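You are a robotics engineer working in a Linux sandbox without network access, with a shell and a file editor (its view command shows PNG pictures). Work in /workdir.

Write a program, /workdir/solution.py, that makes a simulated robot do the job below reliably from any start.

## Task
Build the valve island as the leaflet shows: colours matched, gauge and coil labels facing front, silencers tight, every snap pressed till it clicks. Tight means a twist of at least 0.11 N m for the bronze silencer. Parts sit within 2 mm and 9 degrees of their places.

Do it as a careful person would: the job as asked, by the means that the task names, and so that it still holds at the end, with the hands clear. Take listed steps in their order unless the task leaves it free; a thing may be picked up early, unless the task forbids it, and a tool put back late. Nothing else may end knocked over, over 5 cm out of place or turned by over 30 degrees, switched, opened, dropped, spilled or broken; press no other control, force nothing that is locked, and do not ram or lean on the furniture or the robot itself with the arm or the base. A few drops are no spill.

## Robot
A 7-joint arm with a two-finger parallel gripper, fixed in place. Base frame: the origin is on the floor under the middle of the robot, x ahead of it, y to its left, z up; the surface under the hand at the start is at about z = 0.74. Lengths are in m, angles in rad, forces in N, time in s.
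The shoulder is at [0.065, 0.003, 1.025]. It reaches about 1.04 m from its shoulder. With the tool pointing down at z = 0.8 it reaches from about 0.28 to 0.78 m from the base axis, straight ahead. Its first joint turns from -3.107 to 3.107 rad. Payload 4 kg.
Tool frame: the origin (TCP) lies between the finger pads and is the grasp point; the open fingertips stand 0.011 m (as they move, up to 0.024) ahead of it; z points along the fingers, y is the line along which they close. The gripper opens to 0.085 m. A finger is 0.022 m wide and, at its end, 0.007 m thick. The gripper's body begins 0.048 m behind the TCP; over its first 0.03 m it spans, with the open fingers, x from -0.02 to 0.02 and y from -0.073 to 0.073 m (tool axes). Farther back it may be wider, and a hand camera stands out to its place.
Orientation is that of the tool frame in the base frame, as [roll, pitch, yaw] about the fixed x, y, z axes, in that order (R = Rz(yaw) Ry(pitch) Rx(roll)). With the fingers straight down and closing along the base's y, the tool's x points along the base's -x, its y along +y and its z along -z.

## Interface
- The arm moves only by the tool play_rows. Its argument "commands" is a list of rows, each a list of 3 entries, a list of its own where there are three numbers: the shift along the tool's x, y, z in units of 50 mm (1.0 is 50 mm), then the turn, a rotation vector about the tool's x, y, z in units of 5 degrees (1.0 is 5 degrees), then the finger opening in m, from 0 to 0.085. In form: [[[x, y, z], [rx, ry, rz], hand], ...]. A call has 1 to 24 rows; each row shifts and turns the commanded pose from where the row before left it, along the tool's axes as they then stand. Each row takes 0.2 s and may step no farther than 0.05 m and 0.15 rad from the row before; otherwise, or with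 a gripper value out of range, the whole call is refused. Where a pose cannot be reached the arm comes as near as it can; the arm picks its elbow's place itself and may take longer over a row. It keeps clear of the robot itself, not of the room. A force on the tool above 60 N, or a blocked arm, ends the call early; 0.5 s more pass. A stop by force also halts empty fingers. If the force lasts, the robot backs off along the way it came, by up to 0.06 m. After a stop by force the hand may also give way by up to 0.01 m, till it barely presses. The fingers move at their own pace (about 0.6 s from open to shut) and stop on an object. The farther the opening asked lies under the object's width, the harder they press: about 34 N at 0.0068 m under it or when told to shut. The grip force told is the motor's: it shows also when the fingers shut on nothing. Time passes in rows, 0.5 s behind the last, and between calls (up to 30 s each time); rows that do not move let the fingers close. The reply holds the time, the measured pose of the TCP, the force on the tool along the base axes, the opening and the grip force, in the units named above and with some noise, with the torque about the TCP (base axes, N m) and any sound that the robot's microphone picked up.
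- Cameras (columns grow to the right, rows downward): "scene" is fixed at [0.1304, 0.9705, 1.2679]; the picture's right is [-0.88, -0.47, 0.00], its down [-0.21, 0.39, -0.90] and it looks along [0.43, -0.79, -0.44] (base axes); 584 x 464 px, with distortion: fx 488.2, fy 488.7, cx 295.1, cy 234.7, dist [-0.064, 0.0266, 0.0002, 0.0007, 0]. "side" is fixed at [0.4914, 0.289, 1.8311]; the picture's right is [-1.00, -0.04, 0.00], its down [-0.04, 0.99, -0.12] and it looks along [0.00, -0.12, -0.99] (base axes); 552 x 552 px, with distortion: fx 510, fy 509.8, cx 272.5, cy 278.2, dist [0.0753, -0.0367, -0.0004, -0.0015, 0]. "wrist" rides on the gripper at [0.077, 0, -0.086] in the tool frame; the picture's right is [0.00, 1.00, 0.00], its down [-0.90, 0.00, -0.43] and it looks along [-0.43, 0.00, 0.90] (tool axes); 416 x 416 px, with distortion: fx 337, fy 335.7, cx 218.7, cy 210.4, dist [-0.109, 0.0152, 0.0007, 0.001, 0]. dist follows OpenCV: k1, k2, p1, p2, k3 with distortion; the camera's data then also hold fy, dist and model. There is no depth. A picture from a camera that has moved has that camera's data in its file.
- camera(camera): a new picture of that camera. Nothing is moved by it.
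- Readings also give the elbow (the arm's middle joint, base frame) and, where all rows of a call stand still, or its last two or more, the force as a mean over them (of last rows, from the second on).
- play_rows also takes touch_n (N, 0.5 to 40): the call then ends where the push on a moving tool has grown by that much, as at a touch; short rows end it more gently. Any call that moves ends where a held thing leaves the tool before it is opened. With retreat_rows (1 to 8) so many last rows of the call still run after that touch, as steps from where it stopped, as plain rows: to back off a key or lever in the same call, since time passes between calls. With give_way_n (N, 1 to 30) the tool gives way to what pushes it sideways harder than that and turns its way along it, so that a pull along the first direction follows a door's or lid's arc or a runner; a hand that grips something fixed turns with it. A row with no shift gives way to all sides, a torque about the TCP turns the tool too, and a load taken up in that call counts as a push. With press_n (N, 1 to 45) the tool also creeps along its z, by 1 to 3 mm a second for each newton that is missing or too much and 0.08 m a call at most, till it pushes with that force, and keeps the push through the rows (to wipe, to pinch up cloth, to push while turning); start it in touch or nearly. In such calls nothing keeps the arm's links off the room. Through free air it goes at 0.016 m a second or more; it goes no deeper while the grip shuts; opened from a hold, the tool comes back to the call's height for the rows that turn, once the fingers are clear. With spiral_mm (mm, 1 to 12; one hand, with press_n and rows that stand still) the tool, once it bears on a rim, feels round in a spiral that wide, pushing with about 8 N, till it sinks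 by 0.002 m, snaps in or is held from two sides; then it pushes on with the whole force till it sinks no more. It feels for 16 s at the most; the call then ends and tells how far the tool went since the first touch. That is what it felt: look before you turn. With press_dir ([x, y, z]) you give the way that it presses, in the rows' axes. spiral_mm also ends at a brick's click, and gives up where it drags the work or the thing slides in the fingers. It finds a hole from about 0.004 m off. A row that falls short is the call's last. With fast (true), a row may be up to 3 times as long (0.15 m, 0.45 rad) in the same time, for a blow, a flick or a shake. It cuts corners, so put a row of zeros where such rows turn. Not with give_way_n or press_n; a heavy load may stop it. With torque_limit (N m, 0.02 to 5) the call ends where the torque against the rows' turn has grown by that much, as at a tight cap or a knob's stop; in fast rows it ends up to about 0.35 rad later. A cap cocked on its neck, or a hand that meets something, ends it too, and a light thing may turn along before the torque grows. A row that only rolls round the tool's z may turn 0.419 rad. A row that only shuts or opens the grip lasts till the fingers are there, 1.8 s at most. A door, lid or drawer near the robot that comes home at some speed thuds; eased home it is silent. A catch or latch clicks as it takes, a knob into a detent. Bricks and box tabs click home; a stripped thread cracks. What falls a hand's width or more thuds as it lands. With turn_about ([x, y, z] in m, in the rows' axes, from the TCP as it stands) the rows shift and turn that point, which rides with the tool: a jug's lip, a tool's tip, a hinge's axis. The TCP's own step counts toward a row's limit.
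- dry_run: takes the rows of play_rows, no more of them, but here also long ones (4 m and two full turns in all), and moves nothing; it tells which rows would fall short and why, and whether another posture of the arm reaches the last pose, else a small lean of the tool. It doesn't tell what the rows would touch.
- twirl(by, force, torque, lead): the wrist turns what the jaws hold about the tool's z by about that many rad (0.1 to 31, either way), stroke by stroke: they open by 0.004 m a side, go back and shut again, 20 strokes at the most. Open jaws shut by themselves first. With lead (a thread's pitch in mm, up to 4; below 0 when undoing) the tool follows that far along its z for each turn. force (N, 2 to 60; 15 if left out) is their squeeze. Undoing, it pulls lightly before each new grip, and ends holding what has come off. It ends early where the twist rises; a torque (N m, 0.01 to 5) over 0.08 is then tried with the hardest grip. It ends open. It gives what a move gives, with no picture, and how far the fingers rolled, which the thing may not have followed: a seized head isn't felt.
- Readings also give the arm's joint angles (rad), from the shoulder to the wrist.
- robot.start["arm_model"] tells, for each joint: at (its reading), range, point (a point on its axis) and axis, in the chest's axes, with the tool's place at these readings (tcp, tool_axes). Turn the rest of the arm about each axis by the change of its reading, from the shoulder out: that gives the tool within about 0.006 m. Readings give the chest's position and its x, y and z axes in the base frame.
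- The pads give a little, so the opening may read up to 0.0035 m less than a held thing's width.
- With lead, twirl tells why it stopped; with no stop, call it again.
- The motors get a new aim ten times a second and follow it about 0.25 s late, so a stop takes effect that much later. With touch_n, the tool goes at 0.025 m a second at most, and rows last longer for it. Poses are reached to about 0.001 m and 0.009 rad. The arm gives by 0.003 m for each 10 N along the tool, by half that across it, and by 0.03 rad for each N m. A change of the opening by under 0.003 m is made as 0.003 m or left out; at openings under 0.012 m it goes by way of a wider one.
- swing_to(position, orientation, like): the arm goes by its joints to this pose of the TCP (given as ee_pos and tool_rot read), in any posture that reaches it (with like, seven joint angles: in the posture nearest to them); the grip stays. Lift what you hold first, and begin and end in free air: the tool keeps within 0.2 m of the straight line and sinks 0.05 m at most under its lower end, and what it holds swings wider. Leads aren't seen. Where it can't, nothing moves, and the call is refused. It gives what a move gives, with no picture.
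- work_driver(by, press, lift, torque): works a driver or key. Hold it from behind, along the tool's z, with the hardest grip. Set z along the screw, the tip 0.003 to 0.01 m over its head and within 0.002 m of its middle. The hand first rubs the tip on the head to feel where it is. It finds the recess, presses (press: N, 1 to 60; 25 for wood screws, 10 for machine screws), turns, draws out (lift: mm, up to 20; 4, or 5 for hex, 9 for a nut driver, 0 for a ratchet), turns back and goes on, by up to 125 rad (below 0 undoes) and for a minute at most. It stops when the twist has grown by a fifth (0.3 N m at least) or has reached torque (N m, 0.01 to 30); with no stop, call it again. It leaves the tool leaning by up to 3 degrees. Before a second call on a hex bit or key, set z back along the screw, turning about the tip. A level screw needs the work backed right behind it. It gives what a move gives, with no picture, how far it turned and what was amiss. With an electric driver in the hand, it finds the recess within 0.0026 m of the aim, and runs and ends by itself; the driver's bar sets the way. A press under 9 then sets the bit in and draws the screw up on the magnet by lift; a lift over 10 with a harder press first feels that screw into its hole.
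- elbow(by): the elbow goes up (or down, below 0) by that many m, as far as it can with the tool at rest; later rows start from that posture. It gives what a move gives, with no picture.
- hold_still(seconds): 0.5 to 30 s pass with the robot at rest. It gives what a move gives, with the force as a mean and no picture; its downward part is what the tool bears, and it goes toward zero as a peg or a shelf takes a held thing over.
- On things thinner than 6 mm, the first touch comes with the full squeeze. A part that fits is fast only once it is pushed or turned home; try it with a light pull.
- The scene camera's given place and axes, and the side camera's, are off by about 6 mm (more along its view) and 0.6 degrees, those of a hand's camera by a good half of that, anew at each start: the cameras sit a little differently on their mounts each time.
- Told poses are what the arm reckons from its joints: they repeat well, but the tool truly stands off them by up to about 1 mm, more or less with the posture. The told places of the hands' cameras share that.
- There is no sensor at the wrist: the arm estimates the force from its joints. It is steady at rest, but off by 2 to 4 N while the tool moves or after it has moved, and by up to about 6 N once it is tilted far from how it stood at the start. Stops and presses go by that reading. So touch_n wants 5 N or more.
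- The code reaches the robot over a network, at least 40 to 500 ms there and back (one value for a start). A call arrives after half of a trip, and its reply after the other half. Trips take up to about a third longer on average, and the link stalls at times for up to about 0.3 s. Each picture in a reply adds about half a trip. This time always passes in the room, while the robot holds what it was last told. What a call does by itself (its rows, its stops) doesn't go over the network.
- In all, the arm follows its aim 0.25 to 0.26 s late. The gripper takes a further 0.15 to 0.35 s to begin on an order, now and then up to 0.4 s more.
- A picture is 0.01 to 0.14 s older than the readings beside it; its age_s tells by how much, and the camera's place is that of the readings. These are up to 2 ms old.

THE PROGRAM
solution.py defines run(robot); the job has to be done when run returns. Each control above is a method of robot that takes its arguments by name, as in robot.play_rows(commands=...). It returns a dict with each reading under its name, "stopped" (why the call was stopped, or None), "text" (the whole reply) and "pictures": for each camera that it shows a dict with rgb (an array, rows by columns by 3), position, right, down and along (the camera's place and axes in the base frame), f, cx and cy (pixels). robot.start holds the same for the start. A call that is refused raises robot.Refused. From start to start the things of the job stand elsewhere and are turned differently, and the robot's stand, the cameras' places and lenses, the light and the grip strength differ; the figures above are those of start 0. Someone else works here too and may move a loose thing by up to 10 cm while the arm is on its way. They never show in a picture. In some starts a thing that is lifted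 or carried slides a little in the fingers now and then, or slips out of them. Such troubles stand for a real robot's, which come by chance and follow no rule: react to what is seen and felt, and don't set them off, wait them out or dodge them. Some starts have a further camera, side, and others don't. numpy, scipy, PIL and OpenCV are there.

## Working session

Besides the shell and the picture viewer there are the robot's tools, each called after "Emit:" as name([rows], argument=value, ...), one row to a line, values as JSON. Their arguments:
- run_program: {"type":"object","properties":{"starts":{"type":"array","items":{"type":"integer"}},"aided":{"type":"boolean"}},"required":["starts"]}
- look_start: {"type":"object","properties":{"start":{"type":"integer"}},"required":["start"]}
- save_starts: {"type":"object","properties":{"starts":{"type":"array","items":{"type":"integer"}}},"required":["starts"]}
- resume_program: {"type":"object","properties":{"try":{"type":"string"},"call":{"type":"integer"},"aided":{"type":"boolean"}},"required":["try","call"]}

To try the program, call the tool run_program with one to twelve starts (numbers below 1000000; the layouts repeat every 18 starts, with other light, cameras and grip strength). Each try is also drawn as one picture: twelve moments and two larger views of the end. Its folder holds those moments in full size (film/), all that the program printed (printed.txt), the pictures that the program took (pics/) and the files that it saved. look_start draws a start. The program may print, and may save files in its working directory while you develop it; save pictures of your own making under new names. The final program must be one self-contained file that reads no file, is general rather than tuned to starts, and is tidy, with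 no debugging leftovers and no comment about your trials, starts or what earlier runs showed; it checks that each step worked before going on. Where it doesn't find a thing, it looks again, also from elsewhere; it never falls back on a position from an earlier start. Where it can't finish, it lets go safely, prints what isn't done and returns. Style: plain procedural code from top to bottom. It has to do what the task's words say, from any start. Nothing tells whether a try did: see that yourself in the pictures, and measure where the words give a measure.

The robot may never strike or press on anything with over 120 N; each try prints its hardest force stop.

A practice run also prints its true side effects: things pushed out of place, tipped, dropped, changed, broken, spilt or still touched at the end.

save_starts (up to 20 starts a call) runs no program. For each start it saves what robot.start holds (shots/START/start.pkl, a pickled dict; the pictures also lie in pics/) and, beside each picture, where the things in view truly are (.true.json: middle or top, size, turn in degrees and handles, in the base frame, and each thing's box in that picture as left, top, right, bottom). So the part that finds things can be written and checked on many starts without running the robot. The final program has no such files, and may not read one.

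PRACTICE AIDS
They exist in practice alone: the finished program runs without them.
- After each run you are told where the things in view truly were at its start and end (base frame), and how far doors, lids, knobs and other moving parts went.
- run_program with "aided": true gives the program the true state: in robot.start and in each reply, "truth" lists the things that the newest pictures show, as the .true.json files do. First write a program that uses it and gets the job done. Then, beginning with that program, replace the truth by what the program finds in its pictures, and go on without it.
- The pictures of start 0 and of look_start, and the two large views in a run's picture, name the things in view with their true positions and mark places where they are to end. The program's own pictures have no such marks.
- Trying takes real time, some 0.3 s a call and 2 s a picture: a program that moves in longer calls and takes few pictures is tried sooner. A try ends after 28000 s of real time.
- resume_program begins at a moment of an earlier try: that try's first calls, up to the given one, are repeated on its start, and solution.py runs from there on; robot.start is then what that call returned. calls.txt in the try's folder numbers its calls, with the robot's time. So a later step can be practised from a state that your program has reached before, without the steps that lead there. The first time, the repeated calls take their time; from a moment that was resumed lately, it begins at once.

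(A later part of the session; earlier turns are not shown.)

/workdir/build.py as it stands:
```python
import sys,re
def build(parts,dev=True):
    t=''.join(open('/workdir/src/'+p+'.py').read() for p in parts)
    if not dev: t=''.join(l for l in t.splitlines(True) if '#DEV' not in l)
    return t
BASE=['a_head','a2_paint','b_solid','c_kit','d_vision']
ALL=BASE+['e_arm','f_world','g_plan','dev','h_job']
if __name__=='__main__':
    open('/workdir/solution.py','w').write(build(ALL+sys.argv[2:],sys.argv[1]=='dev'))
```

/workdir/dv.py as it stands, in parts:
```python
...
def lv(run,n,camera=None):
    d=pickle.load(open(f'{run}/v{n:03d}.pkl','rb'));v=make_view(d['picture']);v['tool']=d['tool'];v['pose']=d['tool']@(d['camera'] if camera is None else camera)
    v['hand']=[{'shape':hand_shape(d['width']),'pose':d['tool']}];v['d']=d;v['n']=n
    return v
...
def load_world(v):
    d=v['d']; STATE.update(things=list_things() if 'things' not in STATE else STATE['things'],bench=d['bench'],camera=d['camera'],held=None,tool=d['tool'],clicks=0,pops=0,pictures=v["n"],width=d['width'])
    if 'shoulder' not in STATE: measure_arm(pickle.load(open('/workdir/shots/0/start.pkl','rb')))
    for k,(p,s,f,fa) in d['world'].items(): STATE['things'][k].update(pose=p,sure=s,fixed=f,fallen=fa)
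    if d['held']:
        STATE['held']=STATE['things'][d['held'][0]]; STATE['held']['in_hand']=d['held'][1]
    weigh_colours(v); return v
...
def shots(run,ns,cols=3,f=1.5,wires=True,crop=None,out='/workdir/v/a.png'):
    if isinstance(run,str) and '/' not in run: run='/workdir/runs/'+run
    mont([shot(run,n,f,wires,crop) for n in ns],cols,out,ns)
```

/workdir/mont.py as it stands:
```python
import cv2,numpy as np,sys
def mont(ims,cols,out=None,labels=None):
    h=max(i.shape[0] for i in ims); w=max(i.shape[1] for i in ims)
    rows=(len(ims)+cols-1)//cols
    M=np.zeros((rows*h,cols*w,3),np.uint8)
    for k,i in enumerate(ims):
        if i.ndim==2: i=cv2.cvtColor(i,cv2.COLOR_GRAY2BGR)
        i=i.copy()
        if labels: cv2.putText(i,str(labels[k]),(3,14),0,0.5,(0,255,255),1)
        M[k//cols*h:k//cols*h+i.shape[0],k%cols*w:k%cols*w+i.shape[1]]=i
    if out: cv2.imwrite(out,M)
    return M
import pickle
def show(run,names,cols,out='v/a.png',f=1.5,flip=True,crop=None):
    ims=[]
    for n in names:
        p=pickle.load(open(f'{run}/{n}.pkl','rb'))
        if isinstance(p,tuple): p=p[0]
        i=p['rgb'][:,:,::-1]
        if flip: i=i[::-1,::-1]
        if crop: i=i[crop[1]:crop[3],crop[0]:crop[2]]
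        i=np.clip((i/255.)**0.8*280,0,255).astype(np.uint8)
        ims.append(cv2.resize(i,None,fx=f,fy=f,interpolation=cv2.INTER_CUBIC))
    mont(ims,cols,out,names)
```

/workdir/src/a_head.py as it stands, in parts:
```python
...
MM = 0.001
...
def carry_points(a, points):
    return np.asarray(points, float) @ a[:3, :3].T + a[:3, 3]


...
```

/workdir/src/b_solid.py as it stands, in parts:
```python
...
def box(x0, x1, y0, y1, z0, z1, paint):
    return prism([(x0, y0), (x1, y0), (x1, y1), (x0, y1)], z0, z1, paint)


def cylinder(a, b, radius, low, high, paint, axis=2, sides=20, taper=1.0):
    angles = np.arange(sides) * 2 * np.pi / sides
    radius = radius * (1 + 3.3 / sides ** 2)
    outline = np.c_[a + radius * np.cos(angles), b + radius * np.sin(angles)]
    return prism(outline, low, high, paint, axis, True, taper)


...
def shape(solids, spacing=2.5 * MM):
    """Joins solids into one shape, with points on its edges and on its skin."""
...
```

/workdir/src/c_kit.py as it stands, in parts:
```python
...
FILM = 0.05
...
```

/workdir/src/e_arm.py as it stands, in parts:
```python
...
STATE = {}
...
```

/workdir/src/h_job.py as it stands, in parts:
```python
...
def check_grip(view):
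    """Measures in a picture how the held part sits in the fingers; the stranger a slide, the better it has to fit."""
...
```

Emit:
run_program(starts=[22,25,26,27,28,31], aided=true)

```text
start 22: the program ran to its end; ended at 1157 s after 545 calls; force stops 0; side effects: none; picture: runs/015_start22/film.png
truly, at the start (base frame, m): black solenoid coil middle [0.476, 0.501, 0.754], turned -84.0 degrees; black solenoid coil middle [0.39, 0.327, 0.754], turned -69.0 degrees; black solenoid coil middle [0.467, 0.037, 0.754], turned -88.0 degrees; black solenoid coil middle [0.392, 0.012, 0.754], turned -110.0 degrees; red clamp valve middle [0.694, 0.525, 0.769], turned -90.0 degrees; red coil cap middle [0.725, -0.113, 0.747], turned 106.0 degrees; yellow clamp valve middle [0.617, 0.441, 0.769], turned -99.0 degrees; yellow coil cap middle [0.503, 0.316, 0.747], turned -123.0 degrees; green clamp valve middle [0.619, -0.05, 0.769], turned -87.0 degrees; green coil cap middle [0.499, 0.146, 0.747], turned -67.0 degrees; blue clamp valve middle [0.612, -0.104, 0.769], turned -107.0 degrees; blue coil cap middle [0.526, -0.03, 0.747], turned -106.0 degrees; black blanking plate middle [0.72, -0.171, 0.748], turned 112.0 degrees; bronze silencer middle [0.715, 0.43, 0.78], turned -90.0 degrees; bronze silencer middle [0.715, 0.37, 0.78], turned -90.0 degrees; pressure gauge middle [0.715, -0.03, 0.781], turned -90.0 degrees
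truly, at the end (base frame, m): black solenoid coil middle [0.566, 0.108, 0.808], turned -90.0 degrees; black solenoid coil middle [0.566, 0.292, 0.808], turned -89.0 degrees; black solenoid coil middle [0.566, 0.246, 0.808], turned -90.0 degrees; black solenoid coil middle [0.566, 0.2, 0.808], turned -90.0 degrees; red clamp valve middle [0.585, 0.292, 0.8], turned -90.0 degrees; red coil cap middle [0.571, 0.292, 0.829], turned 141.0 degrees; yellow clamp valve middle [0.585, 0.246, 0.8], turned -90.0 degrees; yellow coil cap middle [0.571, 0.246, 0.829], turned -123.0 degrees; green clamp valve middle [0.585, 0.2, 0.8], turned -90.0 degrees; green coil cap middle [0.571, 0.2, 0.829], turned -68.0 degrees; blue clamp valve middle [0.585, 0.108, 0.8], turned -90.0 degrees; blue coil cap middle [0.571, 0.108, 0.829], turned -91.0 degrees; black blanking plate middle [0.585, 0.154, 0.779], turned -90.0 degrees; bronze silencer middle [0.563, 0.346, 0.787], turned -64.0 degrees; bronze silencer middle [0.609, 0.346, 0.787], turned -85.0 degrees; pressure gauge middle [0.607, 0.054, 0.787], turned -91.0 degrees
The valve island is built.

start 25: the program ran to its end; ended at 1011 s after 526 calls; force stops 0; side effects: none; picture: runs/015_start25/film.png
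truly, at the start (base frame, m): black solenoid coil middle [0.438, 0.425, 0.754], turned -64.0 degrees; black solenoid coil middle [0.426, 0.24, 0.754], turned -87.0 degrees; black solenoid coil middle [0.475, -0.088, 0.754], turned -76.0 degrees; black solenoid coil middle [0.379, -0.162, 0.754], turned -83.0 degrees; red clamp valve middle [0.596, 0.397, 0.769], turned -113.0 degrees; red coil cap middle [0.689, 0.094, 0.747], turned 128.0 degrees; yellow clamp valve middle [0.587, 0.326, 0.769], turned -88.0 degrees; yellow coil cap middle [0.499, 0.086, 0.747], turned 57.0 degrees; green clamp valve middle [0.614, -0.133, 0.769], turned -75.0 degrees; green coil cap middle [0.67, 0.144, 0.747], turned -155.0 degrees; blue clamp valve middle [0.625, -0.204, 0.769], turned -111.0 degrees; blue coil cap middle [0.734, 0.184, 0.747], turned -59.0 degrees; black blanking plate middle [0.618, -0.304, 0.748], turned 24.0 degrees; bronze silencer middle [0.715, 0.33, 0.78], turned -90.0 degrees; bronze silencer middle [0.715, 0.27, 0.78], turned -90.0 degrees; pressure gauge middle [0.715, -0.13, 0.781], turned -90.0 degrees
truly, at the end (base frame, m): black solenoid coil middle [0.566, 0.008, 0.808], turned -90.0 degrees; black solenoid coil middle [0.566, 0.192, 0.808], turned -90.0 degrees; black solenoid coil middle [0.566, 0.146, 0.808], turned -90.0 degrees; black solenoid coil middle [0.566, 0.1, 0.808], turned -90.0 degrees; red clamp valve middle [0.585, 0.192, 0.8], turned -90.0 degrees; red coil cap middle [0.571, 0.192, 0.829], turned 128.0 degrees; yellow clamp valve middle [0.585, 0.146, 0.8], turned -90.0 degrees; yellow coil cap middle [0.571, 0.146, 0.829], turned 58.0 degrees; green clamp valve middle [0.585, 0.1, 0.8], turned -90.0 degrees; green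 coil cap middle [0.571, 0.1, 0.829], turned -153.0 degrees; blue clamp valve middle [0.585, 0.008, 0.8], turned -90.0 degrees; blue coil cap middle [0.571, 0.008, 0.829], turned -76.0 degrees; black blanking plate middle [0.585, 0.054, 0.779], turned -90.0 degrees; bronze silencer middle [0.563, 0.246, 0.787], turned -47.0 degrees; bronze silencer middle [0.609, 0.246, 0.787], turned -77.0 degrees; pressure gauge middle [0.607, -0.046, 0.787], turned -90.0 degrees
The valve island is built.

start 26: the program ran to its end; ended at 1010 s after 521 calls; force stops 0; side effects: none; picture: runs/015_start26/film.png
truly, at the start (base frame, m): black solenoid coil middle [0.5, 0.546, 0.754], turned -49.0 degrees; black solenoid coil middle [0.472, 0.435, 0.754], turned -55.0 degrees; black solenoid coil middle [0.495, 0.024, 0.754], turned -70.0 degrees; black solenoid coil middle [0.412, 0.022, 0.754], turned -100.0 degrees; red clamp valve middle [0.648, 0.567, 0.769], turned -99.0 degrees; red coil cap middle [0.46, 0.358, 0.747], turned 9.0 degrees; yellow clamp valve middle [0.599, 0.482, 0.769], turned -110.0 degrees; yellow coil cap middle [0.417, 0.214, 0.747], turned -92.0 degrees; green clamp valve middle [0.691, 0.15, 0.769], turned -53.0 degrees; green coil cap middle [0.378, 0.173, 0.747], turned 90.0 degrees; blue clamp valve middle [0.588, 0.013, 0.769], turned -80.0 degrees; blue coil cap middle [0.378, 0.092, 0.747], turned -92.0 degrees; black blanking plate middle [0.724, -0.115, 0.748], turned -174.0 degrees; bronze silencer middle [0.715, 0.48, 0.78], turned -90.0 degrees; bronze silencer middle [0.715, 0.42, 0.78], turned -90.0 degrees; pressure gauge middle [0.715, 0.02, 0.781], turned -90.0 degrees
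truly, at the end (base frame, m): black solenoid coil middle [0.567, 0.296, 0.808], turned -90.0 degrees; black solenoid coil middle [0.566, 0.342, 0.808], turned -90.0 degrees; black solenoid coil middle [0.566, 0.25, 0.808], turned -90.0 degrees; black solenoid coil middle [0.566, 0.158, 0.808], turned -90.0 degrees; red clamp valve middle [0.585, 0.342, 0.8], turned -90.0 degrees; red coil cap middle [0.571, 0.342, 0.829], turned -1.0 degrees; yellow clamp valve middle [0.585, 0.296, 0.8], turned -90.0 degrees; yellow coil cap middle [0.571, 0.296, 0.829], turned -90.0 degrees; green clamp valve middle [0.585, 0.25, 0.8], turned -90.0 degrees; green coil cap middle [0.571, 0.25, 0.829], turned 90.0 degrees; blue clamp valve middle [0.585, 0.158, 0.8], turned -90.0 degrees; blue coil cap middle [0.571, 0.158, 0.829], turned -88.0 degrees; black blanking plate middle [0.585, 0.204, 0.779], turned -90.0 degrees; bronze silencer middle [0.563, 0.396, 0.787], turned -121.0 degrees; bronze silencer middle [0.609, 0.396, 0.787], turned -86.0 degrees; pressure gauge middle [0.607, 0.104, 0.787], turned -90.0 degrees
The valve island is built.

start 27: the program ran to its end; ended at 1070 s after 506 calls; force stops 0; side effects: none; picture: runs/015_start27/film.png
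truly, at the start (base frame, m): black solenoid coil middle [0.417, 0.407, 0.754], turned -114.0 degrees; black solenoid coil middle [0.488, 0.326, 0.754], turned -96.0 degrees; black solenoid coil middle [0.541, -0.088, 0.754], turned -88.0 degrees; black solenoid coil middle [0.483, -0.15, 0.754], turned -76.0 degrees; red clamp valve middle [0.59, 0.438, 0.769], turned -84.0 degrees; red coil cap middle [0.748, 0.209, 0.747], turned -34.0 degrees; yellow clamp valve middle [0.588, 0.386, 0.769], turned -80.0 degrees; yellow coil cap middle [0.35, 0.32, 0.747], turned 32.0 degrees; green clamp valve middle [0.617, -0.085, 0.769], turned -101.0 degrees; green coil cap middle [0.662, 0.286, 0.747], turned 120.0 degrees; blue clamp valve middle [0.592, -0.197, 0.769], turned -107.0 degrees; blue coil cap middle [0.46, 0.146, 0.747], turned -71.0 degrees; black blanking plate middle [0.338, -0.01, 0.748], turned -162.0 degrees; bronze silencer middle [0.715, 0.38, 0.78], turned -90.0 degrees; bronze silencer middle [0.715, 0.32, 0.78], turned -90.0 degrees; pressure gauge middle [0.715, -0.08, 0.781], turned -90.0 degrees
truly, at the end (base frame, m): black solenoid coil middle [0.566, 0.196, 0.808], turned -90.0 degrees; black solenoid coil middle [0.566, 0.242, 0.808], turned -89.0 degrees; black solenoid coil middle [0.566, 0.15, 0.808], turned -90.0 degrees; black solenoid coil middle [0.566, 0.058, 0.808], turned -90.0 degrees; red clamp valve middle [0.585, 0.242, 0.8], turned -90.0 degrees; red coil cap middle [0.571, 0.242, 0.829], turned -20.0 degrees; yellow clamp valve middle [0.585, 0.196, 0.8], turned -90.0 degrees; yellow coil cap middle [0.571, 0.196, 0.829], turned 2.0 degrees; green clamp valve middle [0.585, 0.15, 0.8], turned -90.0 degrees; green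 coil cap middle [0.571, 0.15, 0.829], turned 104.0 degrees; blue clamp valve middle [0.585, 0.058, 0.8], turned -90.0 degrees; blue coil cap middle [0.571, 0.058, 0.829], turned -85.0 degrees; black blanking plate middle [0.585, 0.104, 0.779], turned -90.0 degrees; bronze silencer middle [0.563, 0.296, 0.787], turned -53.0 degrees; bronze silencer middle [0.609, 0.296, 0.787], turned -90.0 degrees; pressure gauge middle [0.607, 0.004, 0.787], turned -90.0 degrees
The valve island is built.

start 28: the program ran to its end; ended at 1150 s after 547 calls; force stops 0; side effects: none; picture: runs/015_start28/film.png
truly, at the start (base frame, m): black solenoid coil middle [0.495, 0.391, 0.754], turned -93.0 degrees; black solenoid coil middle [0.391, 0.315, 0.754], turned -117.0 degrees; black solenoid coil middle [0.539, -0.016, 0.754], turned -98.0 degrees; black solenoid coil middle [0.618, -0.148, 0.754], turned -88.0 degrees; red clamp valve middle [0.66, 0.532, 0.769], turned -77.0 degrees; red coil cap middle [0.444, 0.42, 0.747], turned 0.0 degrees; yellow clamp valve middle [0.618, 0.422, 0.754], turned 119.0 degrees; yellow coil cap middle [0.419, 0.031, 0.747], turned -48.0 degrees; green clamp valve middle [0.619, -0.024, 0.769], turned -92.0 degrees; green coil cap middle [0.385, 0.263, 0.747], turned 70.0 degrees; blue clamp valve middle [0.702, -0.123, 0.769], turned -69.0 degrees; blue coil cap middle [0.379, 0.076, 0.747], turned -1.0 degrees; black blanking plate middle [0.501, -0.158, 0.748], turned -177.0 degrees; bronze silencer middle [0.715, 0.43, 0.78], turned -90.0 degrees; bronze silencer middle [0.715, 0.37, 0.78], turned -90.0 degrees; pressure gauge middle [0.715, -0.03, 0.781], turned -90.0 degrees
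truly, at the end (base frame, m): black solenoid coil middle [0.567, 0.292, 0.808], turned -90.0 degrees; black solenoid coil middle [0.566, 0.246, 0.808], turned -90.0 degrees; black solenoid coil middle [0.566, 0.2, 0.808], turned -90.0 degrees; black solenoid coil middle [0.566, 0.108, 0.808], turned -90.0 degrees; red clamp valve middle [0.585, 0.292, 0.8], turned -90.0 degrees; red coil cap middle [0.571, 0.292, 0.829], turned -13.0 degrees; yellow clamp valve middle [0.585, 0.246, 0.8], turned -90.0 degrees; yellow coil cap middle [0.571, 0.246, 0.829], turned -18.0 degrees; green clamp valve middle [0.585, 0.2, 0.8], turned -90.0 degrees; green coil cap middle [0.571, 0.2, 0.829], turned 39.0 degrees; blue clamp valve middle [0.585, 0.108, 0.8], turned -90.0 degrees; blue coil cap middle [0.571, 0.108, 0.829], turned -4.0 degrees; black blanking plate middle [0.585, 0.154, 0.779], turned -90.0 degrees; bronze silencer middle [0.563, 0.346, 0.787], turned -62.0 degrees; bronze silencer middle [0.609, 0.346, 0.787], turned -85.0 degrees; pressure gauge middle [0.607, 0.054, 0.787], turned -90.0 degrees
The valve island is built.

start 31: the program ran to its end; ended at 1010 s after 537 calls; force stops 0; side effects: none; picture: runs/015_start31/film.png
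truly, at the start (base frame, m): black solenoid coil middle [0.578, 0.43, 0.754], turned -91.0 degrees; black solenoid coil middle [0.417, 0.333, 0.754], turned -113.0 degrees; black solenoid coil middle [0.445, -0.129, 0.754], turned -69.0 degrees; black solenoid coil middle [0.509, -0.246, 0.754], turned -116.0 degrees; red clamp valve middle [0.665, 0.44, 0.769], turned -68.0 degrees; red coil cap middle [0.473, 0.009, 0.747], turned 36.0 degrees; yellow clamp valve middle [0.632, 0.323, 0.769], turned -110.0 degrees; yellow coil cap middle [0.396, 0.148, 0.747], turned 165.0 degrees; green clamp valve middle [0.617, -0.138, 0.769], turned -68.0 degrees; green coil cap middle [0.47, -0.037, 0.747], turned -41.0 degrees; blue clamp valve middle [0.714, -0.232, 0.769], turned -92.0 degrees; blue coil cap middle [0.368, 0.224, 0.747], turned 52.0 degrees; black blanking plate middle [0.706, 0.144, 0.748], turned 19.0 degrees; bronze silencer middle [0.715, 0.33, 0.78], turned -90.0 degrees; bronze silencer middle [0.715, 0.27, 0.78], turned -90.0 degrees; pressure gauge middle [0.715, -0.13, 0.781], turned -90.0 degrees
truly, at the end (base frame, m): black solenoid coil middle [0.566, 0.146, 0.808], turned -90.0 degrees; black solenoid coil middle [0.566, 0.192, 0.808], turned -90.0 degrees; black solenoid coil middle [0.566, 0.1, 0.808], turned -90.0 degrees; black solenoid coil middle [0.566, 0.008, 0.808], turned -90.0 degrees; red clamp valve middle [0.585, 0.192, 0.8], turned -90.0 degrees; red coil cap middle [0.571, 0.192, 0.829], turned 50.0 degrees; yellow clamp valve middle [0.585, 0.146, 0.8], turned -90.0 degrees; yellow coil cap middle [0.571, 0.146, 0.829], turned 150.0 degrees; green clamp valve middle [0.585, 0.1, 0.8], turned -90.0 degrees; green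 coil cap middle [0.571, 0.1, 0.829], turned -24.0 degrees; blue clamp valve middle [0.585, 0.008, 0.8], turned -90.0 degrees; blue coil cap middle [0.571, 0.008, 0.829], turned 21.0 degrees; black blanking plate middle [0.585, 0.054, 0.779], turned -90.0 degrees; bronze silencer middle [0.563, 0.246, 0.787], turned -71.0 degrees; bronze silencer middle [0.609, 0.246, 0.787], turned -84.0 degrees; pressure gauge middle [0.607, -0.046, 0.787], turned -90.0 degrees
The valve island is built.
```

```bash
cd /workdir && for n in 22 25 26 27 28 31; do echo "--- $n: snaps $(grep -c 'snap' runs/015_start$n/log.txt) tight $(grep -c 'torque asked' runs/015_start$n/log.txt)"; grep "TROUBLE\|spiral\|not seated\|lost\|detour\|pull\|pop\|thud\|label\|crack\|make_safe" runs/015_start$n/log.txt | cut -c1-170; done; cat runs/015_start22/printed.txt | tail -5
```

```text
--- 22: snaps 11 tight 2
[88s v12]   label 0.91 [0.39 0.76]
[184s v18]   not seated:
--- 25: snaps 11 tight 2
[76s v12]   label 0.91 [0.78 0.35]
[921s v62]   lost fitting [ 0.5012 -0.1956  0.7493] e/c/s 0.35 0.50 1.00
--- 26: snaps 11 tight 2
[76s v12]   label 0.9 [0.65 0.34]
--- 27: snaps 11 tight 2
[84s v12]   label 0.91 [0.79 0.41]
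[948s v58]   detour
--- 28: snaps 11 tight 2
[83s v12]   label 0.9 [0.33 0.66]
[1137s v67]     spiral [-3.4 -0.8  0.4] F [-0.  1.  3.] w 39.5 29.4 {'the tool went since the first touch': [-0.0033, -0.0011, -0.0153]} stop
--- 31: snaps 11 tight 2
[76s v12]   label 0.91 [0.68 0.32]
[697s v55]   not seated:
[999s v68]     spiral [-3.1 -1.6  0.6] F [-0.  1.  4.] w 39.6 28.1 {'the tool went since the first touch': [-0.003, -0.0016, -0.0153]} stop
The valve island is built.
```

View /workdir/runs/015_start28/film.png

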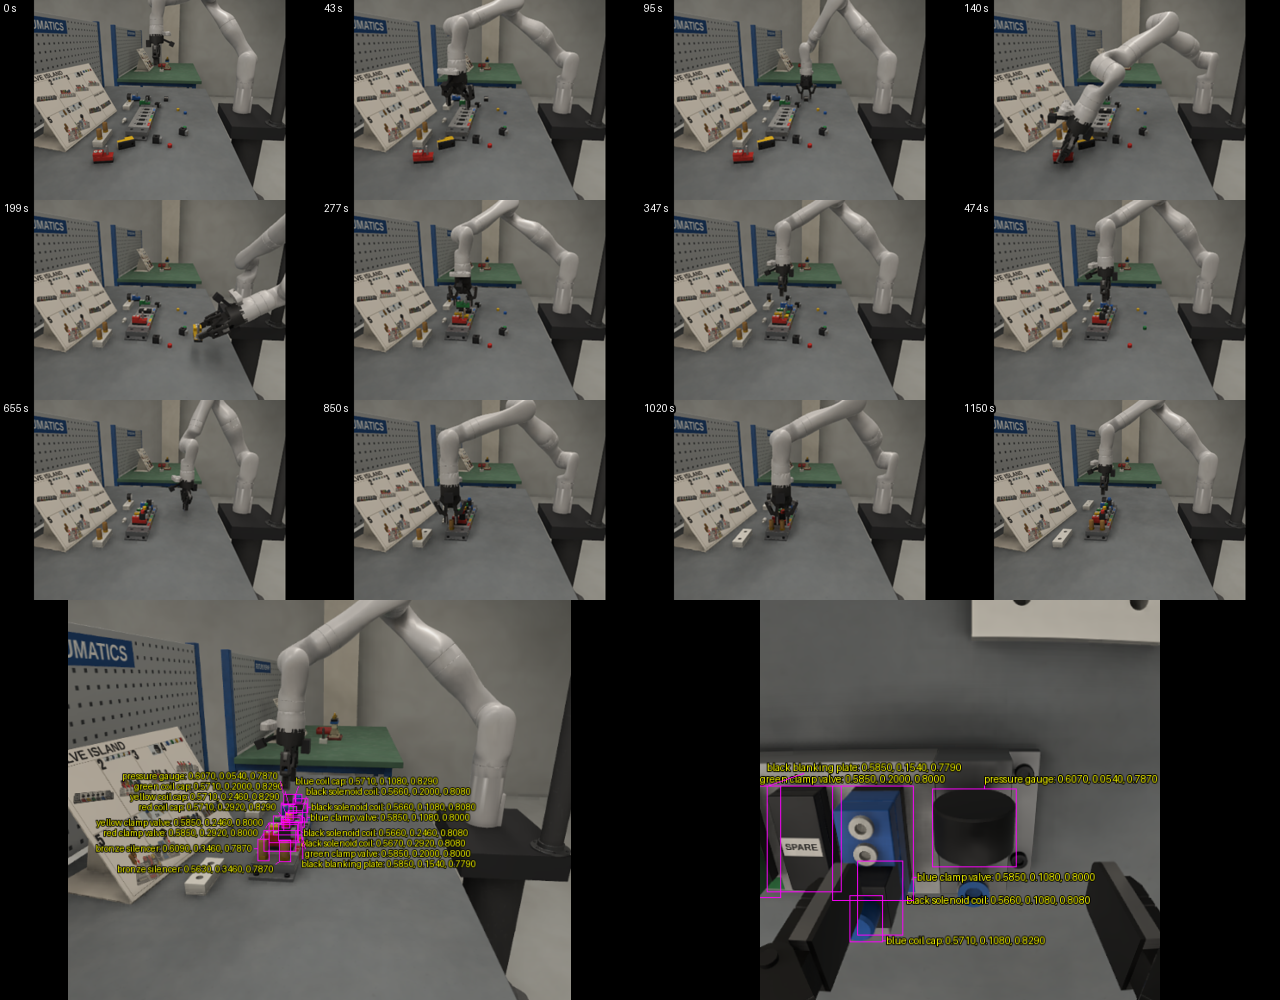

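```bash
cd /workdir && for r in 014_start39 014_start33 014_start47 015_start22 015_start25 015_start26 015_start27 015_start28 015_start31; do echo "--- $r"; sed -n '/== gauge/,$p' runs/$r/log.txt | grep "plan\|grip\|aim\|touch\|spiral\|shut" | tail -6| cut -c1-170; done; cat t_grip.py
```

```text
--- 014_start39
[1187s v67]   plan gauge [0.7147 0.0202 0.7814] cost 1.8 w40 tip [ 0. -0. 22.] h-0 l-0 o52 -> home h-0 l-0 o47
[1195s v67]     shut [ 0.4 -0.   0. ] F [ 2. -1.  3.] w 39.6 29.5  
[1202s v68]   grip 1.37 [-0.8  0.1  1.2] [ 0.1 -0.5 -0. ] w 0.0396 [1.29 1.35 1.33 0.29 0.02 1.37 1.29 0.22 1.2 ]
[1202s v68]   aim 0.71 [0.3205 0.6044 0.0003]
[1211s v68]     touch [ 0.  -0.  16.2] F [1. 1. 2.] w 39.6 29.3  stop
[1219s v68]     spiral [-2.7 -1.9  0.6] F [2. 2. 3.] w 39.6 29.2 {'the tool went since the first touch': [-0.0029, -0.0016, -0.0153]} stop
--- 014_start33
[1237s v72]   plan gauge [ 0.7648 -0.1797  0.7814] cost 2.3 w40 tip [ 0.  2. 22.] h-0 l15 o52 -> home h0 l15 o47
[1242s v73]   plan gauge [ 0.7653 -0.1799  0.7814] cost 2.3 w40 tip [ 0.  2. 22.] h0 l15 o52 -> home h0 l15 o47
[1250s v73]     shut [-0.1  0.5 -0.2] F [-0.  2.  2.] w 40.0 24.7  
[1256s v74]   grip 1.2 [-5.5  0.2 17.5] [-0.  -1.1  0.2] w 0.0367 [ 0.34  0.92  0.86  0.86  0.85  0.6   1.2   0.31 -0.09]
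[1256s v74]   aim 0.69 [-0.152   0.2032  0.0002]
[1266s v74]     touch [-0.8 -0.4  0.1] F [-0.  2.  2.] w 36.7 25.8  stop
--- 014_start47
[1233s v69]   plan gauge [ 0.7143 -0.03    0.7808] cost 1.8 w40 tip [ 0. -0. 22.] h0 l-0 o52 -> home h-0 l-0 o47
[1241s v69]     shut [ 0.5 -0.2  0.1] F [ 2. -2. -1.] w 40.0 28.3  
[1247s v70]   grip 1.37 [-1.   0.1  1.2] [ 0.1 -0.7 -0. ] w 0.04 [ 1.15  1.29  1.27  0.23 -0.05  1.37  1.26  0.35  1.16]
[1247s v70]   aim 0.7 [-0.1382  0.5475  0.0006]
[1254s v70]     touch [ 0.4  0.3 15.7] F [ 1.  1. -1.] w 40.0 28.2  stop
[1262s v70]     spiral [-2.9 -0.7  0.5] F [2. 0. 3.] w 40.0 28.6 {'the tool went since the first touch': [-0.0035, -0.0008, -0.0152]} stop
--- 015_start22
[1114s v67]   plan gauge [ 0.7147 -0.0296  0.7812] cost 1.8 w40 tip [ 0. -0. 22.] h-0 l0 o52 -> home h0 l0 o47
[1118s v68]   plan gauge [ 0.7153 -0.03    0.7812] cost 1.8 w40 tip [ 0. -0. 22.] h1 l-0 o52 -> home h0 l0 o47
[1125s v68]     shut [ 0.1 -0.1  0.7] F [0. 0. 2.] w 39.9 31.4  
[1131s v69]   grip 1.38 [-0.2 -0.1  0.1] [-0.  -0.3  0. ] w 0.0399 [ 1.38  1.31  1.29  0.2  -0.03  1.37  1.29  0.27  1.19]
[1131s v69]   aim 0.72 [0.0214 0.5102 0.0005]
[1142s v69]     touch [-0.  -0.5  1.1] F [-0.  0.  2.] w 39.9 31.2  stop
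--- 015_start25
[976s v65]   plan gauge [ 0.716  -0.1308  0.7809] cost 1.8 w40 tip [ 0. -0. 22.] h-0 l0 o52 -> home h-0 l0 o47
[980s v66]   plan gauge [ 0.7159 -0.1305  0.7809] cost 1.8 w40 tip [ 0. -0. 22.] h-0 l-0 o52 -> home h-0 l0 o47
[986s v66]     shut [ 0.2 -0.4 -1.3] F [ 2. -3.  0.] w 39.6 34.2  
[991s v67]   grip 1.45 [-0.2  0.2  0. ] [ 0.  -0.1 -0. ] w 0.0396 [ 1.45  1.37  1.38  0.24 -0.03  1.37  1.26  0.4   1.16]
[991s v67]   aim 0.74 [ 0.2754 -0.0165  0.0001]
[998s v67]     touch [-0.5 -0.4  1.3] F [ 2. -2. -1.] w 39.6 34.7  stop
--- 015_start26
[968s v64]   plan gauge [0.7148 0.021  0.7821] cost 1.8 w40 tip [ 0. -0. 22.] h0 l-0 o52 -> home h0 l-0 o47
[972s v65]   plan gauge [0.7146 0.0206 0.7821] cost 1.8 w40 tip [ 0. -0. 22.] h0 l0 o52 -> home h0 l-0 o47
[978s v65]     shut [-0.2 -0.7 -0.2] F [ 1. -1.  1.] w 39.7 30.8  
[983s v66]   grip 1.42 [-0.3  0.1  1.2] [ 0.1 -0.2 -0. ] w 0.0397 [1.17 1.42 1.4  0.24 0.16 1.35 1.27 0.33 1.17]
[983s v66]   aim 0.66 [-0.021   0.893   0.0003]
[992s v66]     touch [-0.4 -0.5 15.6] F [-1.  1. -0.] w 39.7 30.2  stop
--- 015_start27
[1026s v62]   plan gauge [ 0.7149 -0.079   0.7813] cost 1.8 w40 tip [ 0. -0. 22.] h1 l0 o52 -> home h0 l-0 o47
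[1031s v63]   plan gauge [ 0.7148 -0.0791  0.7813] cost 1.8 w40 tip [ 0. -0. 22.] h-0 l-0 o52 -> home h0 l-0 o47
[1038s v63]     shut [ 0.6 -0.2 -0.3] F [1. 2. 0.] w 39.7 27.1  
[1043s v64]   grip 1.48 [-0.3  0.   0. ] [ 0.1 -0.3 -0. ] w 0.0397 [1.48 1.43 1.38 0.24 0.18 1.39 1.31 0.43 1.21]
[1043s v64]   aim 0.75 [-0.015   0.7299  0.0006]
[1055s v64]     touch [-0.1 -0.5  1.3] F [-1. -1.  1.] w 39.7 26.6  stop
--- 015_start28
[1106s v66]   plan gauge [ 0.7149 -0.0299  0.781 ] cost 1.8 w40 tip [ 0. -0. 22.] h0 l0 o52 -> home h0 l-0 o47
[1113s v66]     shut [ 0.1 -0.6 -0.7] F [0. 0. 0.] w 40.0 28.9  
[1118s v67]   grip 1.37 [-0.9 -0.   1.4] [ 0.1 -0.5 -0. ] w 0.04 [ 1.12  1.33  1.36  0.21 -0.01  1.37  1.29  0.37  1.21]
[1118s v67]   aim 0.7 [-0.1198  0.1309  0.0003]
[1129s v67]     touch [-0.3  0.5 15.8] F [-1.  1. -0.] w 40.0 29.3  stop
[1137s v67]     spiral [-3.4 -0.8  0.4] F [-0.  1.  3.] w 39.5 29.4 {'the tool went since the first touch': [-0.0033, -0.0011, -0.0153]} stop
--- 015_start31
[972s v67]   plan gauge [ 0.7149 -0.1299  0.7809] cost 1.8 w40 tip [ 0. -0. 22.] h-0 l-0 o52 -> home h0 l0 o47
[978s v67]     shut [ 0.2 -0.2  0.2] F [0. 1. 2.] w 39.6 28.6  
[983s v68]   grip 1.36 [-0.9  0.1  1. ] [ 0.  -0.3 -0. ] w 0.0396 [1.33 1.25 1.24 0.25 0.01 1.36 1.28 0.39 1.14]
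[983s v68]   aim 0.69 [-0.0889  0.7215  0.0005]
[992s v68]     touch [ 0.   0.1 15.8] F [1. 2. 2.] w 39.6 28.3  stop
[999s v68]     spiral [-3.1 -1.6  0.6] F [-0.  1.  4.] w 39.6 28.1 {'the tool went since the first touch': [-0.003, -0.0016, -0.0153]} stop
exec(open('dv.py').read()); exec(open('src/dev.py').read())
def log(*a): pass
import time
def dev_grip(thing, trial, view, merit, alls): G.update(trial=trial,alls=alls)
G={}
for run in sys.argv[1:]:
  run='/workdir/runs/'+run
  for f in sorted(glob.glob(run+'/v*.pkl')):
    n=int(f[-7:-4]); d=pickle.load(open(f,'rb'))
    if d['held']:
        v=load_world(lv(run,n)); t=time.time(); th=STATE['held']; m=th['shape']['middle']; c=carry_points(v['tool']@th['in_hand'],m); check_grip(v)
        tr=min(d['truth'] or [{'centre':[0,0,0],'name':''}],key=lambda t:np.linalg.norm(np.array(t['centre'])-c))
        c2=carry_points(v['tool']@th['in_hand'],m); e=(np.array(tr['centre'])-c)/MM
        k=np.argmax(G['alls'])
        if k or (2<np.abs(e).max()<40): print(run[-2:],n,d['held'][0],'true',e.round() if np.linalg.norm(e)<40 else '-','got',((c2-c)/MM).round(1),k,np.round(G['alls'],2))
print(time.time()-t)
```

```bash
cd /workdir && cat > /tmp/a.py <<'E'
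exec(open('dv.py').read()); exec(open('src/dev.py').read())
def log(*a): pass
G={}
def dev_grip(thing, trial, view, merit, alls): G.update(trial=trial,alls=alls)
cases=[('014_start39',68),('014_start47',70),('015_start22',69),('015_start25',67),('015_start26',66),('015_start27',64),('015_start28',67),('015_start31',68),('014_start33',74)]
def gs(z,r,y0,y1):
    return shape([cylinder(0, 0, 4, -17, 0, "brass", sides=12), box(-7, 7, -7, 7, 0, 12, "brass"),
                  cylinder(0, z, r, y0,y1, "black", axis=1, sides=28),
                  cylinder(0, z, 18, y0, y0 - FILM, "dial", axis=1, sides=24)], 3 * MM)
for par in [(31,19.8,-11.8,11.8),(30.8,19.6,-12,11.8),(31,19.8,-12,11.2)]:
    print(par)
    for run,n in cases:
        v=load_world(lv('/workdir/runs/'+run,n)); th=STATE['held']; th['shape']=gs(*par); old=v['tool']@th['in_hand']; check_grip(v)
        tr=[t for t in v['d']['truth'] if 'gauge' in t['name']][0]; m=np.array([0,0,17])*MM
        new=v['tool']@th['in_hand']; tip=np.array([0,0,-17])*MM
        print(run[-2:],'true',((np.array(tr['centre'])-carry_points(old,m))/MM).round(1),tr['tilt'],'got',((carry_points(new,m)-carry_points(old,m))/MM).round(1),'tip',((carry_points(new,tip)-carry_points(old,tip))/MM).round(1),np.argmax(G['alls']),np.round(G['alls'],2)[[0,1,5]])
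shots('015_start28',[67],cols=1,f=3)
E
python /tmp/a.py
```

```text
(31, 19.8, -11.8, 11.8)
39 true [ 0.4 -0.  -0.7] 0 got [-0.8 -0.1 -1.2] tip [-1.1 -0.  -1.2] 5 [1.29 1.35 1.37]
47 true [ 0.6 -0.4 -0. ] 1 got [-1.  -0.1 -1.2] tip [-1.5 -0.1 -1.2] 5 [1.15 1.29 1.37]
22 true [-0.2  0.3 -0.2] 0 got [-0.2  0.1 -0.1] tip [-0.4  0.  -0.1] 0 [1.38 1.31 1.37]
25 true [-1.   0.4 -0. ] 0 got [-0.2 -0.2 -0. ] tip [-0.3 -0.2 -0. ] 0 [1.45 1.37 1.37]
26 true [ 0.6 -0.2 -1.6] 0 got [-0.3 -0.1 -1.2] tip [-0.4  0.  -1.1] 1 [1.17 1.42 1.35]
27 true [ 0.5 -0.9 -0.2] 0 got [-0.3 -0.  -0. ] tip [-0.4  0.  -0. ] 0 [1.48 1.43 1.39]
28 true [ 0.6 -0.3 -0.5] 0 got [-0.9  0.  -1.5] tip [-1.2  0.1 -1.4] 5 [1.12 1.33 1.37]
31 true [-0.2 -0.2 -0.5] 1 got [-0.9 -0.1 -1. ] tip [-1.1 -0.1 -1. ] 5 [1.33 1.25 1.36]
33 true [ -0.5  -0.5 -17.7] 1 got [ -0.9  -0.2 -18.3] tip [ -1.5  -0.2 -18.3] 6 [0.34 0.92 0.6 ]
(30.8, 19.6, -12, 11.8)
39 true [ 0.4 -0.  -0.7] 0 got [-0.1 -0.1 -0.1] tip [-0.3 -0.  -0.1] 0 [1.51 1.43 1.37]
47 true [ 0.6 -0.4 -0. ] 1 got [-0.2 -0.1 -0.1] tip [-0.3 -0.  -0.1] 0 [1.36 1.33 1.31]
22 true [-0.2  0.3 -0.2] 0 got [-0.3  0.   0. ] tip [-0.4  0.   0. ] 0 [1.48 1.4  1.37]
25 true [-1.   0.4 -0. ] 0 got [-0.2 -0.2  0.1] tip [-0.3 -0.2  0.1] 0 [1.52 1.44 1.37]
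26 true [ 0.6 -0.2 -1.6] 0 got [ 0.1 -0.  -0.3] tip [-0.   0.  -0.3] 0 [1.44 1.42 1.36]
27 true [ 0.5 -0.9 -0.2] 0 got [-0.3 -0.   0.1] tip [-0.5 -0.   0.1] 0 [1.53 1.46 1.39]
28 true [ 0.6 -0.3 -0.5] 0 got [-0.2  0.  -0.6] tip [-0.4  0.  -0.6] 1 [1.35 1.43 1.36]
31 true [-0.2 -0.2 -0.5] 1 got [-0.2 -0.1 -0. ] tip [-0.3 -0.  -0. ] 0 [1.46 1.38 1.35]
33 true [ -0.5  -0.5 -17.7] 1 got [ -0.8  -0.3 -17.9] tip [ -1.5  -0.2 -17.9] 6 [0.34 1.01 0.61]
(31, 19.8, -12, 11.2)
39 true [ 0.4 -0.  -0.7] 0 got [ 0.2 -0.1 -0.3] tip [ 0.1 -0.  -0.3] 0 [1.36 1.28 1.31]
47 true [ 0.6 -0.4 -0. ] 1 got [ 0.2 -0.1 -0.3] tip [ 0.1 -0.  -0.3] 0 [1.38 1.28 1.37]
22 true [-0.2  0.3 -0.2] 0 got [-0.3  0.1 -0.3] tip [-1.   0.1 -0.3] 5 [1.34 1.27 1.35]
25 true [-1.   0.4 -0. ] 0 got [ 0.1 -0.2 -0.1] tip [-0.  -0.1 -0.1] 0 [1.51 1.43 1.36]
26 true [ 0.6 -0.2 -1.6] 0 got [ 0. -0. -1.] tip [-0.6  0.  -0.9] 5 [1.04 1.28 1.37]
27 true [ 0.5 -0.9 -0.2] 0 got [ 0.  -0.   0.2] tip [-0.9 -0.   0.2] 5 [1.36 1.28 1.4 ]
28 true [ 0.6 -0.3 -0.5] 0 got [ 0.3  0.  -0.4] tip [ 0.2  0.1 -0.4] 0 [1.37 1.29 1.37]
31 true [-0.2 -0.2 -0.5] 1 got [ 0.1 -0.1 -0.2] tip [ 0.  -0.1 -0.2] 0 [1.35 1.28 1.29]
33 true [ -0.5  -0.5 -17.7] 1 got [ -0.1  -0.1 -18. ] tip [ -0.1  -0.1 -18. ] 3 [0.3  1.21 0.63]
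```

View /workdir/v/a.png

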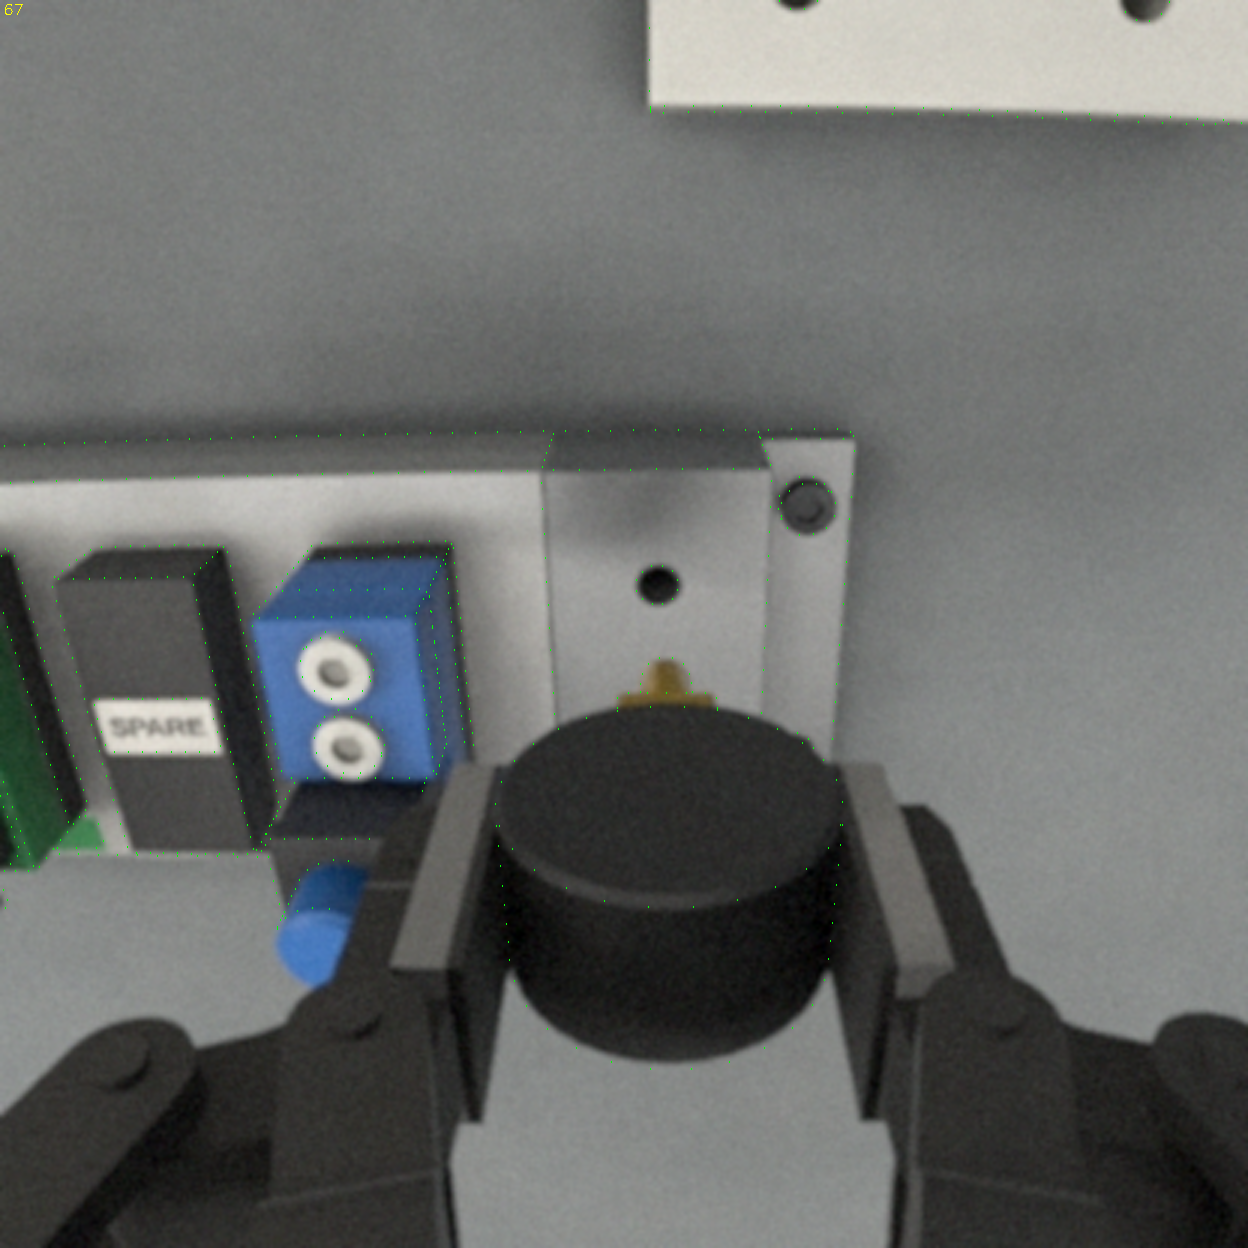

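```bash
cd /workdir && python - <<'E'
s=open('/tmp/a.py').read()
s=s.replace('''def gs(z,r,y0,y1):''','def gs(z,r,y0,y1,c):').replace('cylinder(0, z, r, y0,y1, "black", axis=1, sides=28),','cylinder(0, z, r, y0,y1-c, "black", axis=1, sides=28),cylinder(0, z, r, y1-c,y1, "black", axis=1, sides=28,taper=1-c/r),')
s=s.replace('[(31,19.8,-11.8,11.8),(30.8,19.6,-12,11.8),(31,19.8,-12,11.2)]','[(31,19.8,-12,11.8,.8),(31,19.8,-12,12,1.0),(30.9,19.7,-12,11.8,.6)]').replace("shots('015","#")
open('/tmp/a.py','w').write(s)
E
python /tmp/a.py
```

```text
(31, 19.8, -12, 11.8, 0.8)
39 true [ 0.4 -0.  -0.7] 0 got [ 0.2 -0.1 -0.3] tip [ 0.  -0.  -0.3] 0 [1.39 1.3  1.38]
47 true [ 0.6 -0.4 -0. ] 1 got [ 0.1 -0.1 -0.3] tip [ 0.  -0.  -0.3] 0 [1.4  1.32 1.38]
22 true [-0.2  0.3 -0.2] 0 got [-0.3  0.1 -0.2] tip [-1.   0.1 -0.2] 5 [1.38 1.3  1.38]
25 true [-1.   0.4 -0. ] 0 got [ 0.  -0.2 -0.1] tip [-0.1 -0.1 -0.1] 0 [1.51 1.43 1.36]
26 true [ 0.6 -0.2 -1.6] 0 got [ 0.4  0.  -0.5] tip [ 0.2  0.1 -0.5] 0 [1.44 1.34 1.38]
27 true [ 0.5 -0.9 -0.2] 0 got [-0.1 -0.   0.1] tip [-0.9 -0.   0.1] 5 [1.33 1.25 1.37]
28 true [ 0.6 -0.3 -0.5] 0 got [ 0.3  0.  -0.4] tip [ 0.1  0.1 -0.4] 0 [1.4  1.32 1.37]
31 true [-0.2 -0.2 -0.5] 1 got [ 0.1 -0.  -0.3] tip [-0.  -0.  -0.3] 0 [1.38 1.3  1.36]
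33 true [ -0.5  -0.5 -17.7] 1 got [ -0.5  -0.3 -18. ] tip [ -1.2  -0.2 -18. ] 6 [0.34 1.15 0.7 ]
(31, 19.8, -12, 12, 1.0)
39 true [ 0.4 -0.  -0.7] 0 got [ 0.1 -0.1 -0.3] tip [-0.  -0.  -0.3] 0 [1.44 1.31 1.38]
47 true [ 0.6 -0.4 -0. ] 1 got [ 0.1 -0.1 -0.3] tip [-0.  -0.  -0.3] 0 [1.4  1.3  1.38]
22 true [-0.2  0.3 -0.2] 0 got [-0.   0.1 -0.2] tip [-0.2  0.  -0.2] 0 [1.38 1.3  1.38]
25 true [-1.   0.4 -0. ] 0 got [-0.  -0.2 -0.1] tip [-0.1 -0.1 -0.1] 0 [1.51 1.43 1.36]
26 true [ 0.6 -0.2 -1.6] 0 got [ 0.4  0.  -0.4] tip [ 0.2  0.1 -0.4] 0 [1.48 1.33 1.38]
27 true [ 0.5 -0.9 -0.2] 0 got [-0.1 -0.   0.1] tip [-1.  -0.   0.1] 5 [1.33 1.25 1.4 ]
28 true [ 0.6 -0.3 -0.5] 0 got [-0.2  0.  -0.9] tip [-0.9  0.1 -0.9] 5 [1.34 1.32 1.37]
31 true [-0.2 -0.2 -0.5] 1 got [ 0.  -0.  -0.3] tip [-0.1 -0.  -0.3] 0 [1.38 1.3  1.36]
33 true [ -0.5  -0.5 -17.7] 1 got [ -0.6  -0.2 -18. ] tip [ -1.5  -0.2 -18. ] 6 [0.39 1.13 0.64]
(30.9, 19.7, -12, 11.8, 0.6)
39 true [ 0.4 -0.  -0.7] 0 got [ 0.1 -0.1 -0.2] tip [-0.1 -0.  -0.2] 0 [1.48 1.38 1.37]
47 true [ 0.6 -0.4 -0. ] 1 got [ 0.  -0.1 -0.2] tip [-0.1 -0.1 -0.2] 0 [1.4  1.32 1.38]
22 true [-0.2  0.3 -0.2] 0 got [-0.1  0.  -0. ] tip [-0.2  0.  -0. ] 0 [1.43 1.35 1.38]
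25 true [-1.   0.4 -0. ] 0 got [-0.1 -0.2  0. ] tip [-0.1 -0.2  0. ] 0 [1.51 1.43 1.36]
26 true [ 0.6 -0.2 -1.6] 0 got [ 0.3 -0.  -0.4] tip [ 0.1  0.1 -0.4] 0 [1.51 1.38 1.38]
27 true [ 0.5 -0.9 -0.2] 0 got [-0.1  0.   0. ] tip [-0.2  0.   0. ] 0 [1.38 1.3  1.37]
28 true [ 0.6 -0.3 -0.5] 0 got [ 0.2  0.  -0.4] tip [ 0.   0.1 -0.4] 0 [1.44 1.37 1.37]
31 true [-0.2 -0.2 -0.5] 1 got [-0.  -0.  -0.2] tip [-0.1 -0.  -0.2] 0 [1.46 1.36 1.33]
33 true [ -0.5  -0.5 -17.7] 1 got [ -0.5  -0.2 -17.8] tip [ -1.2  -0.2 -17.8] 6 [0.34 1.15 0.7 ]
```

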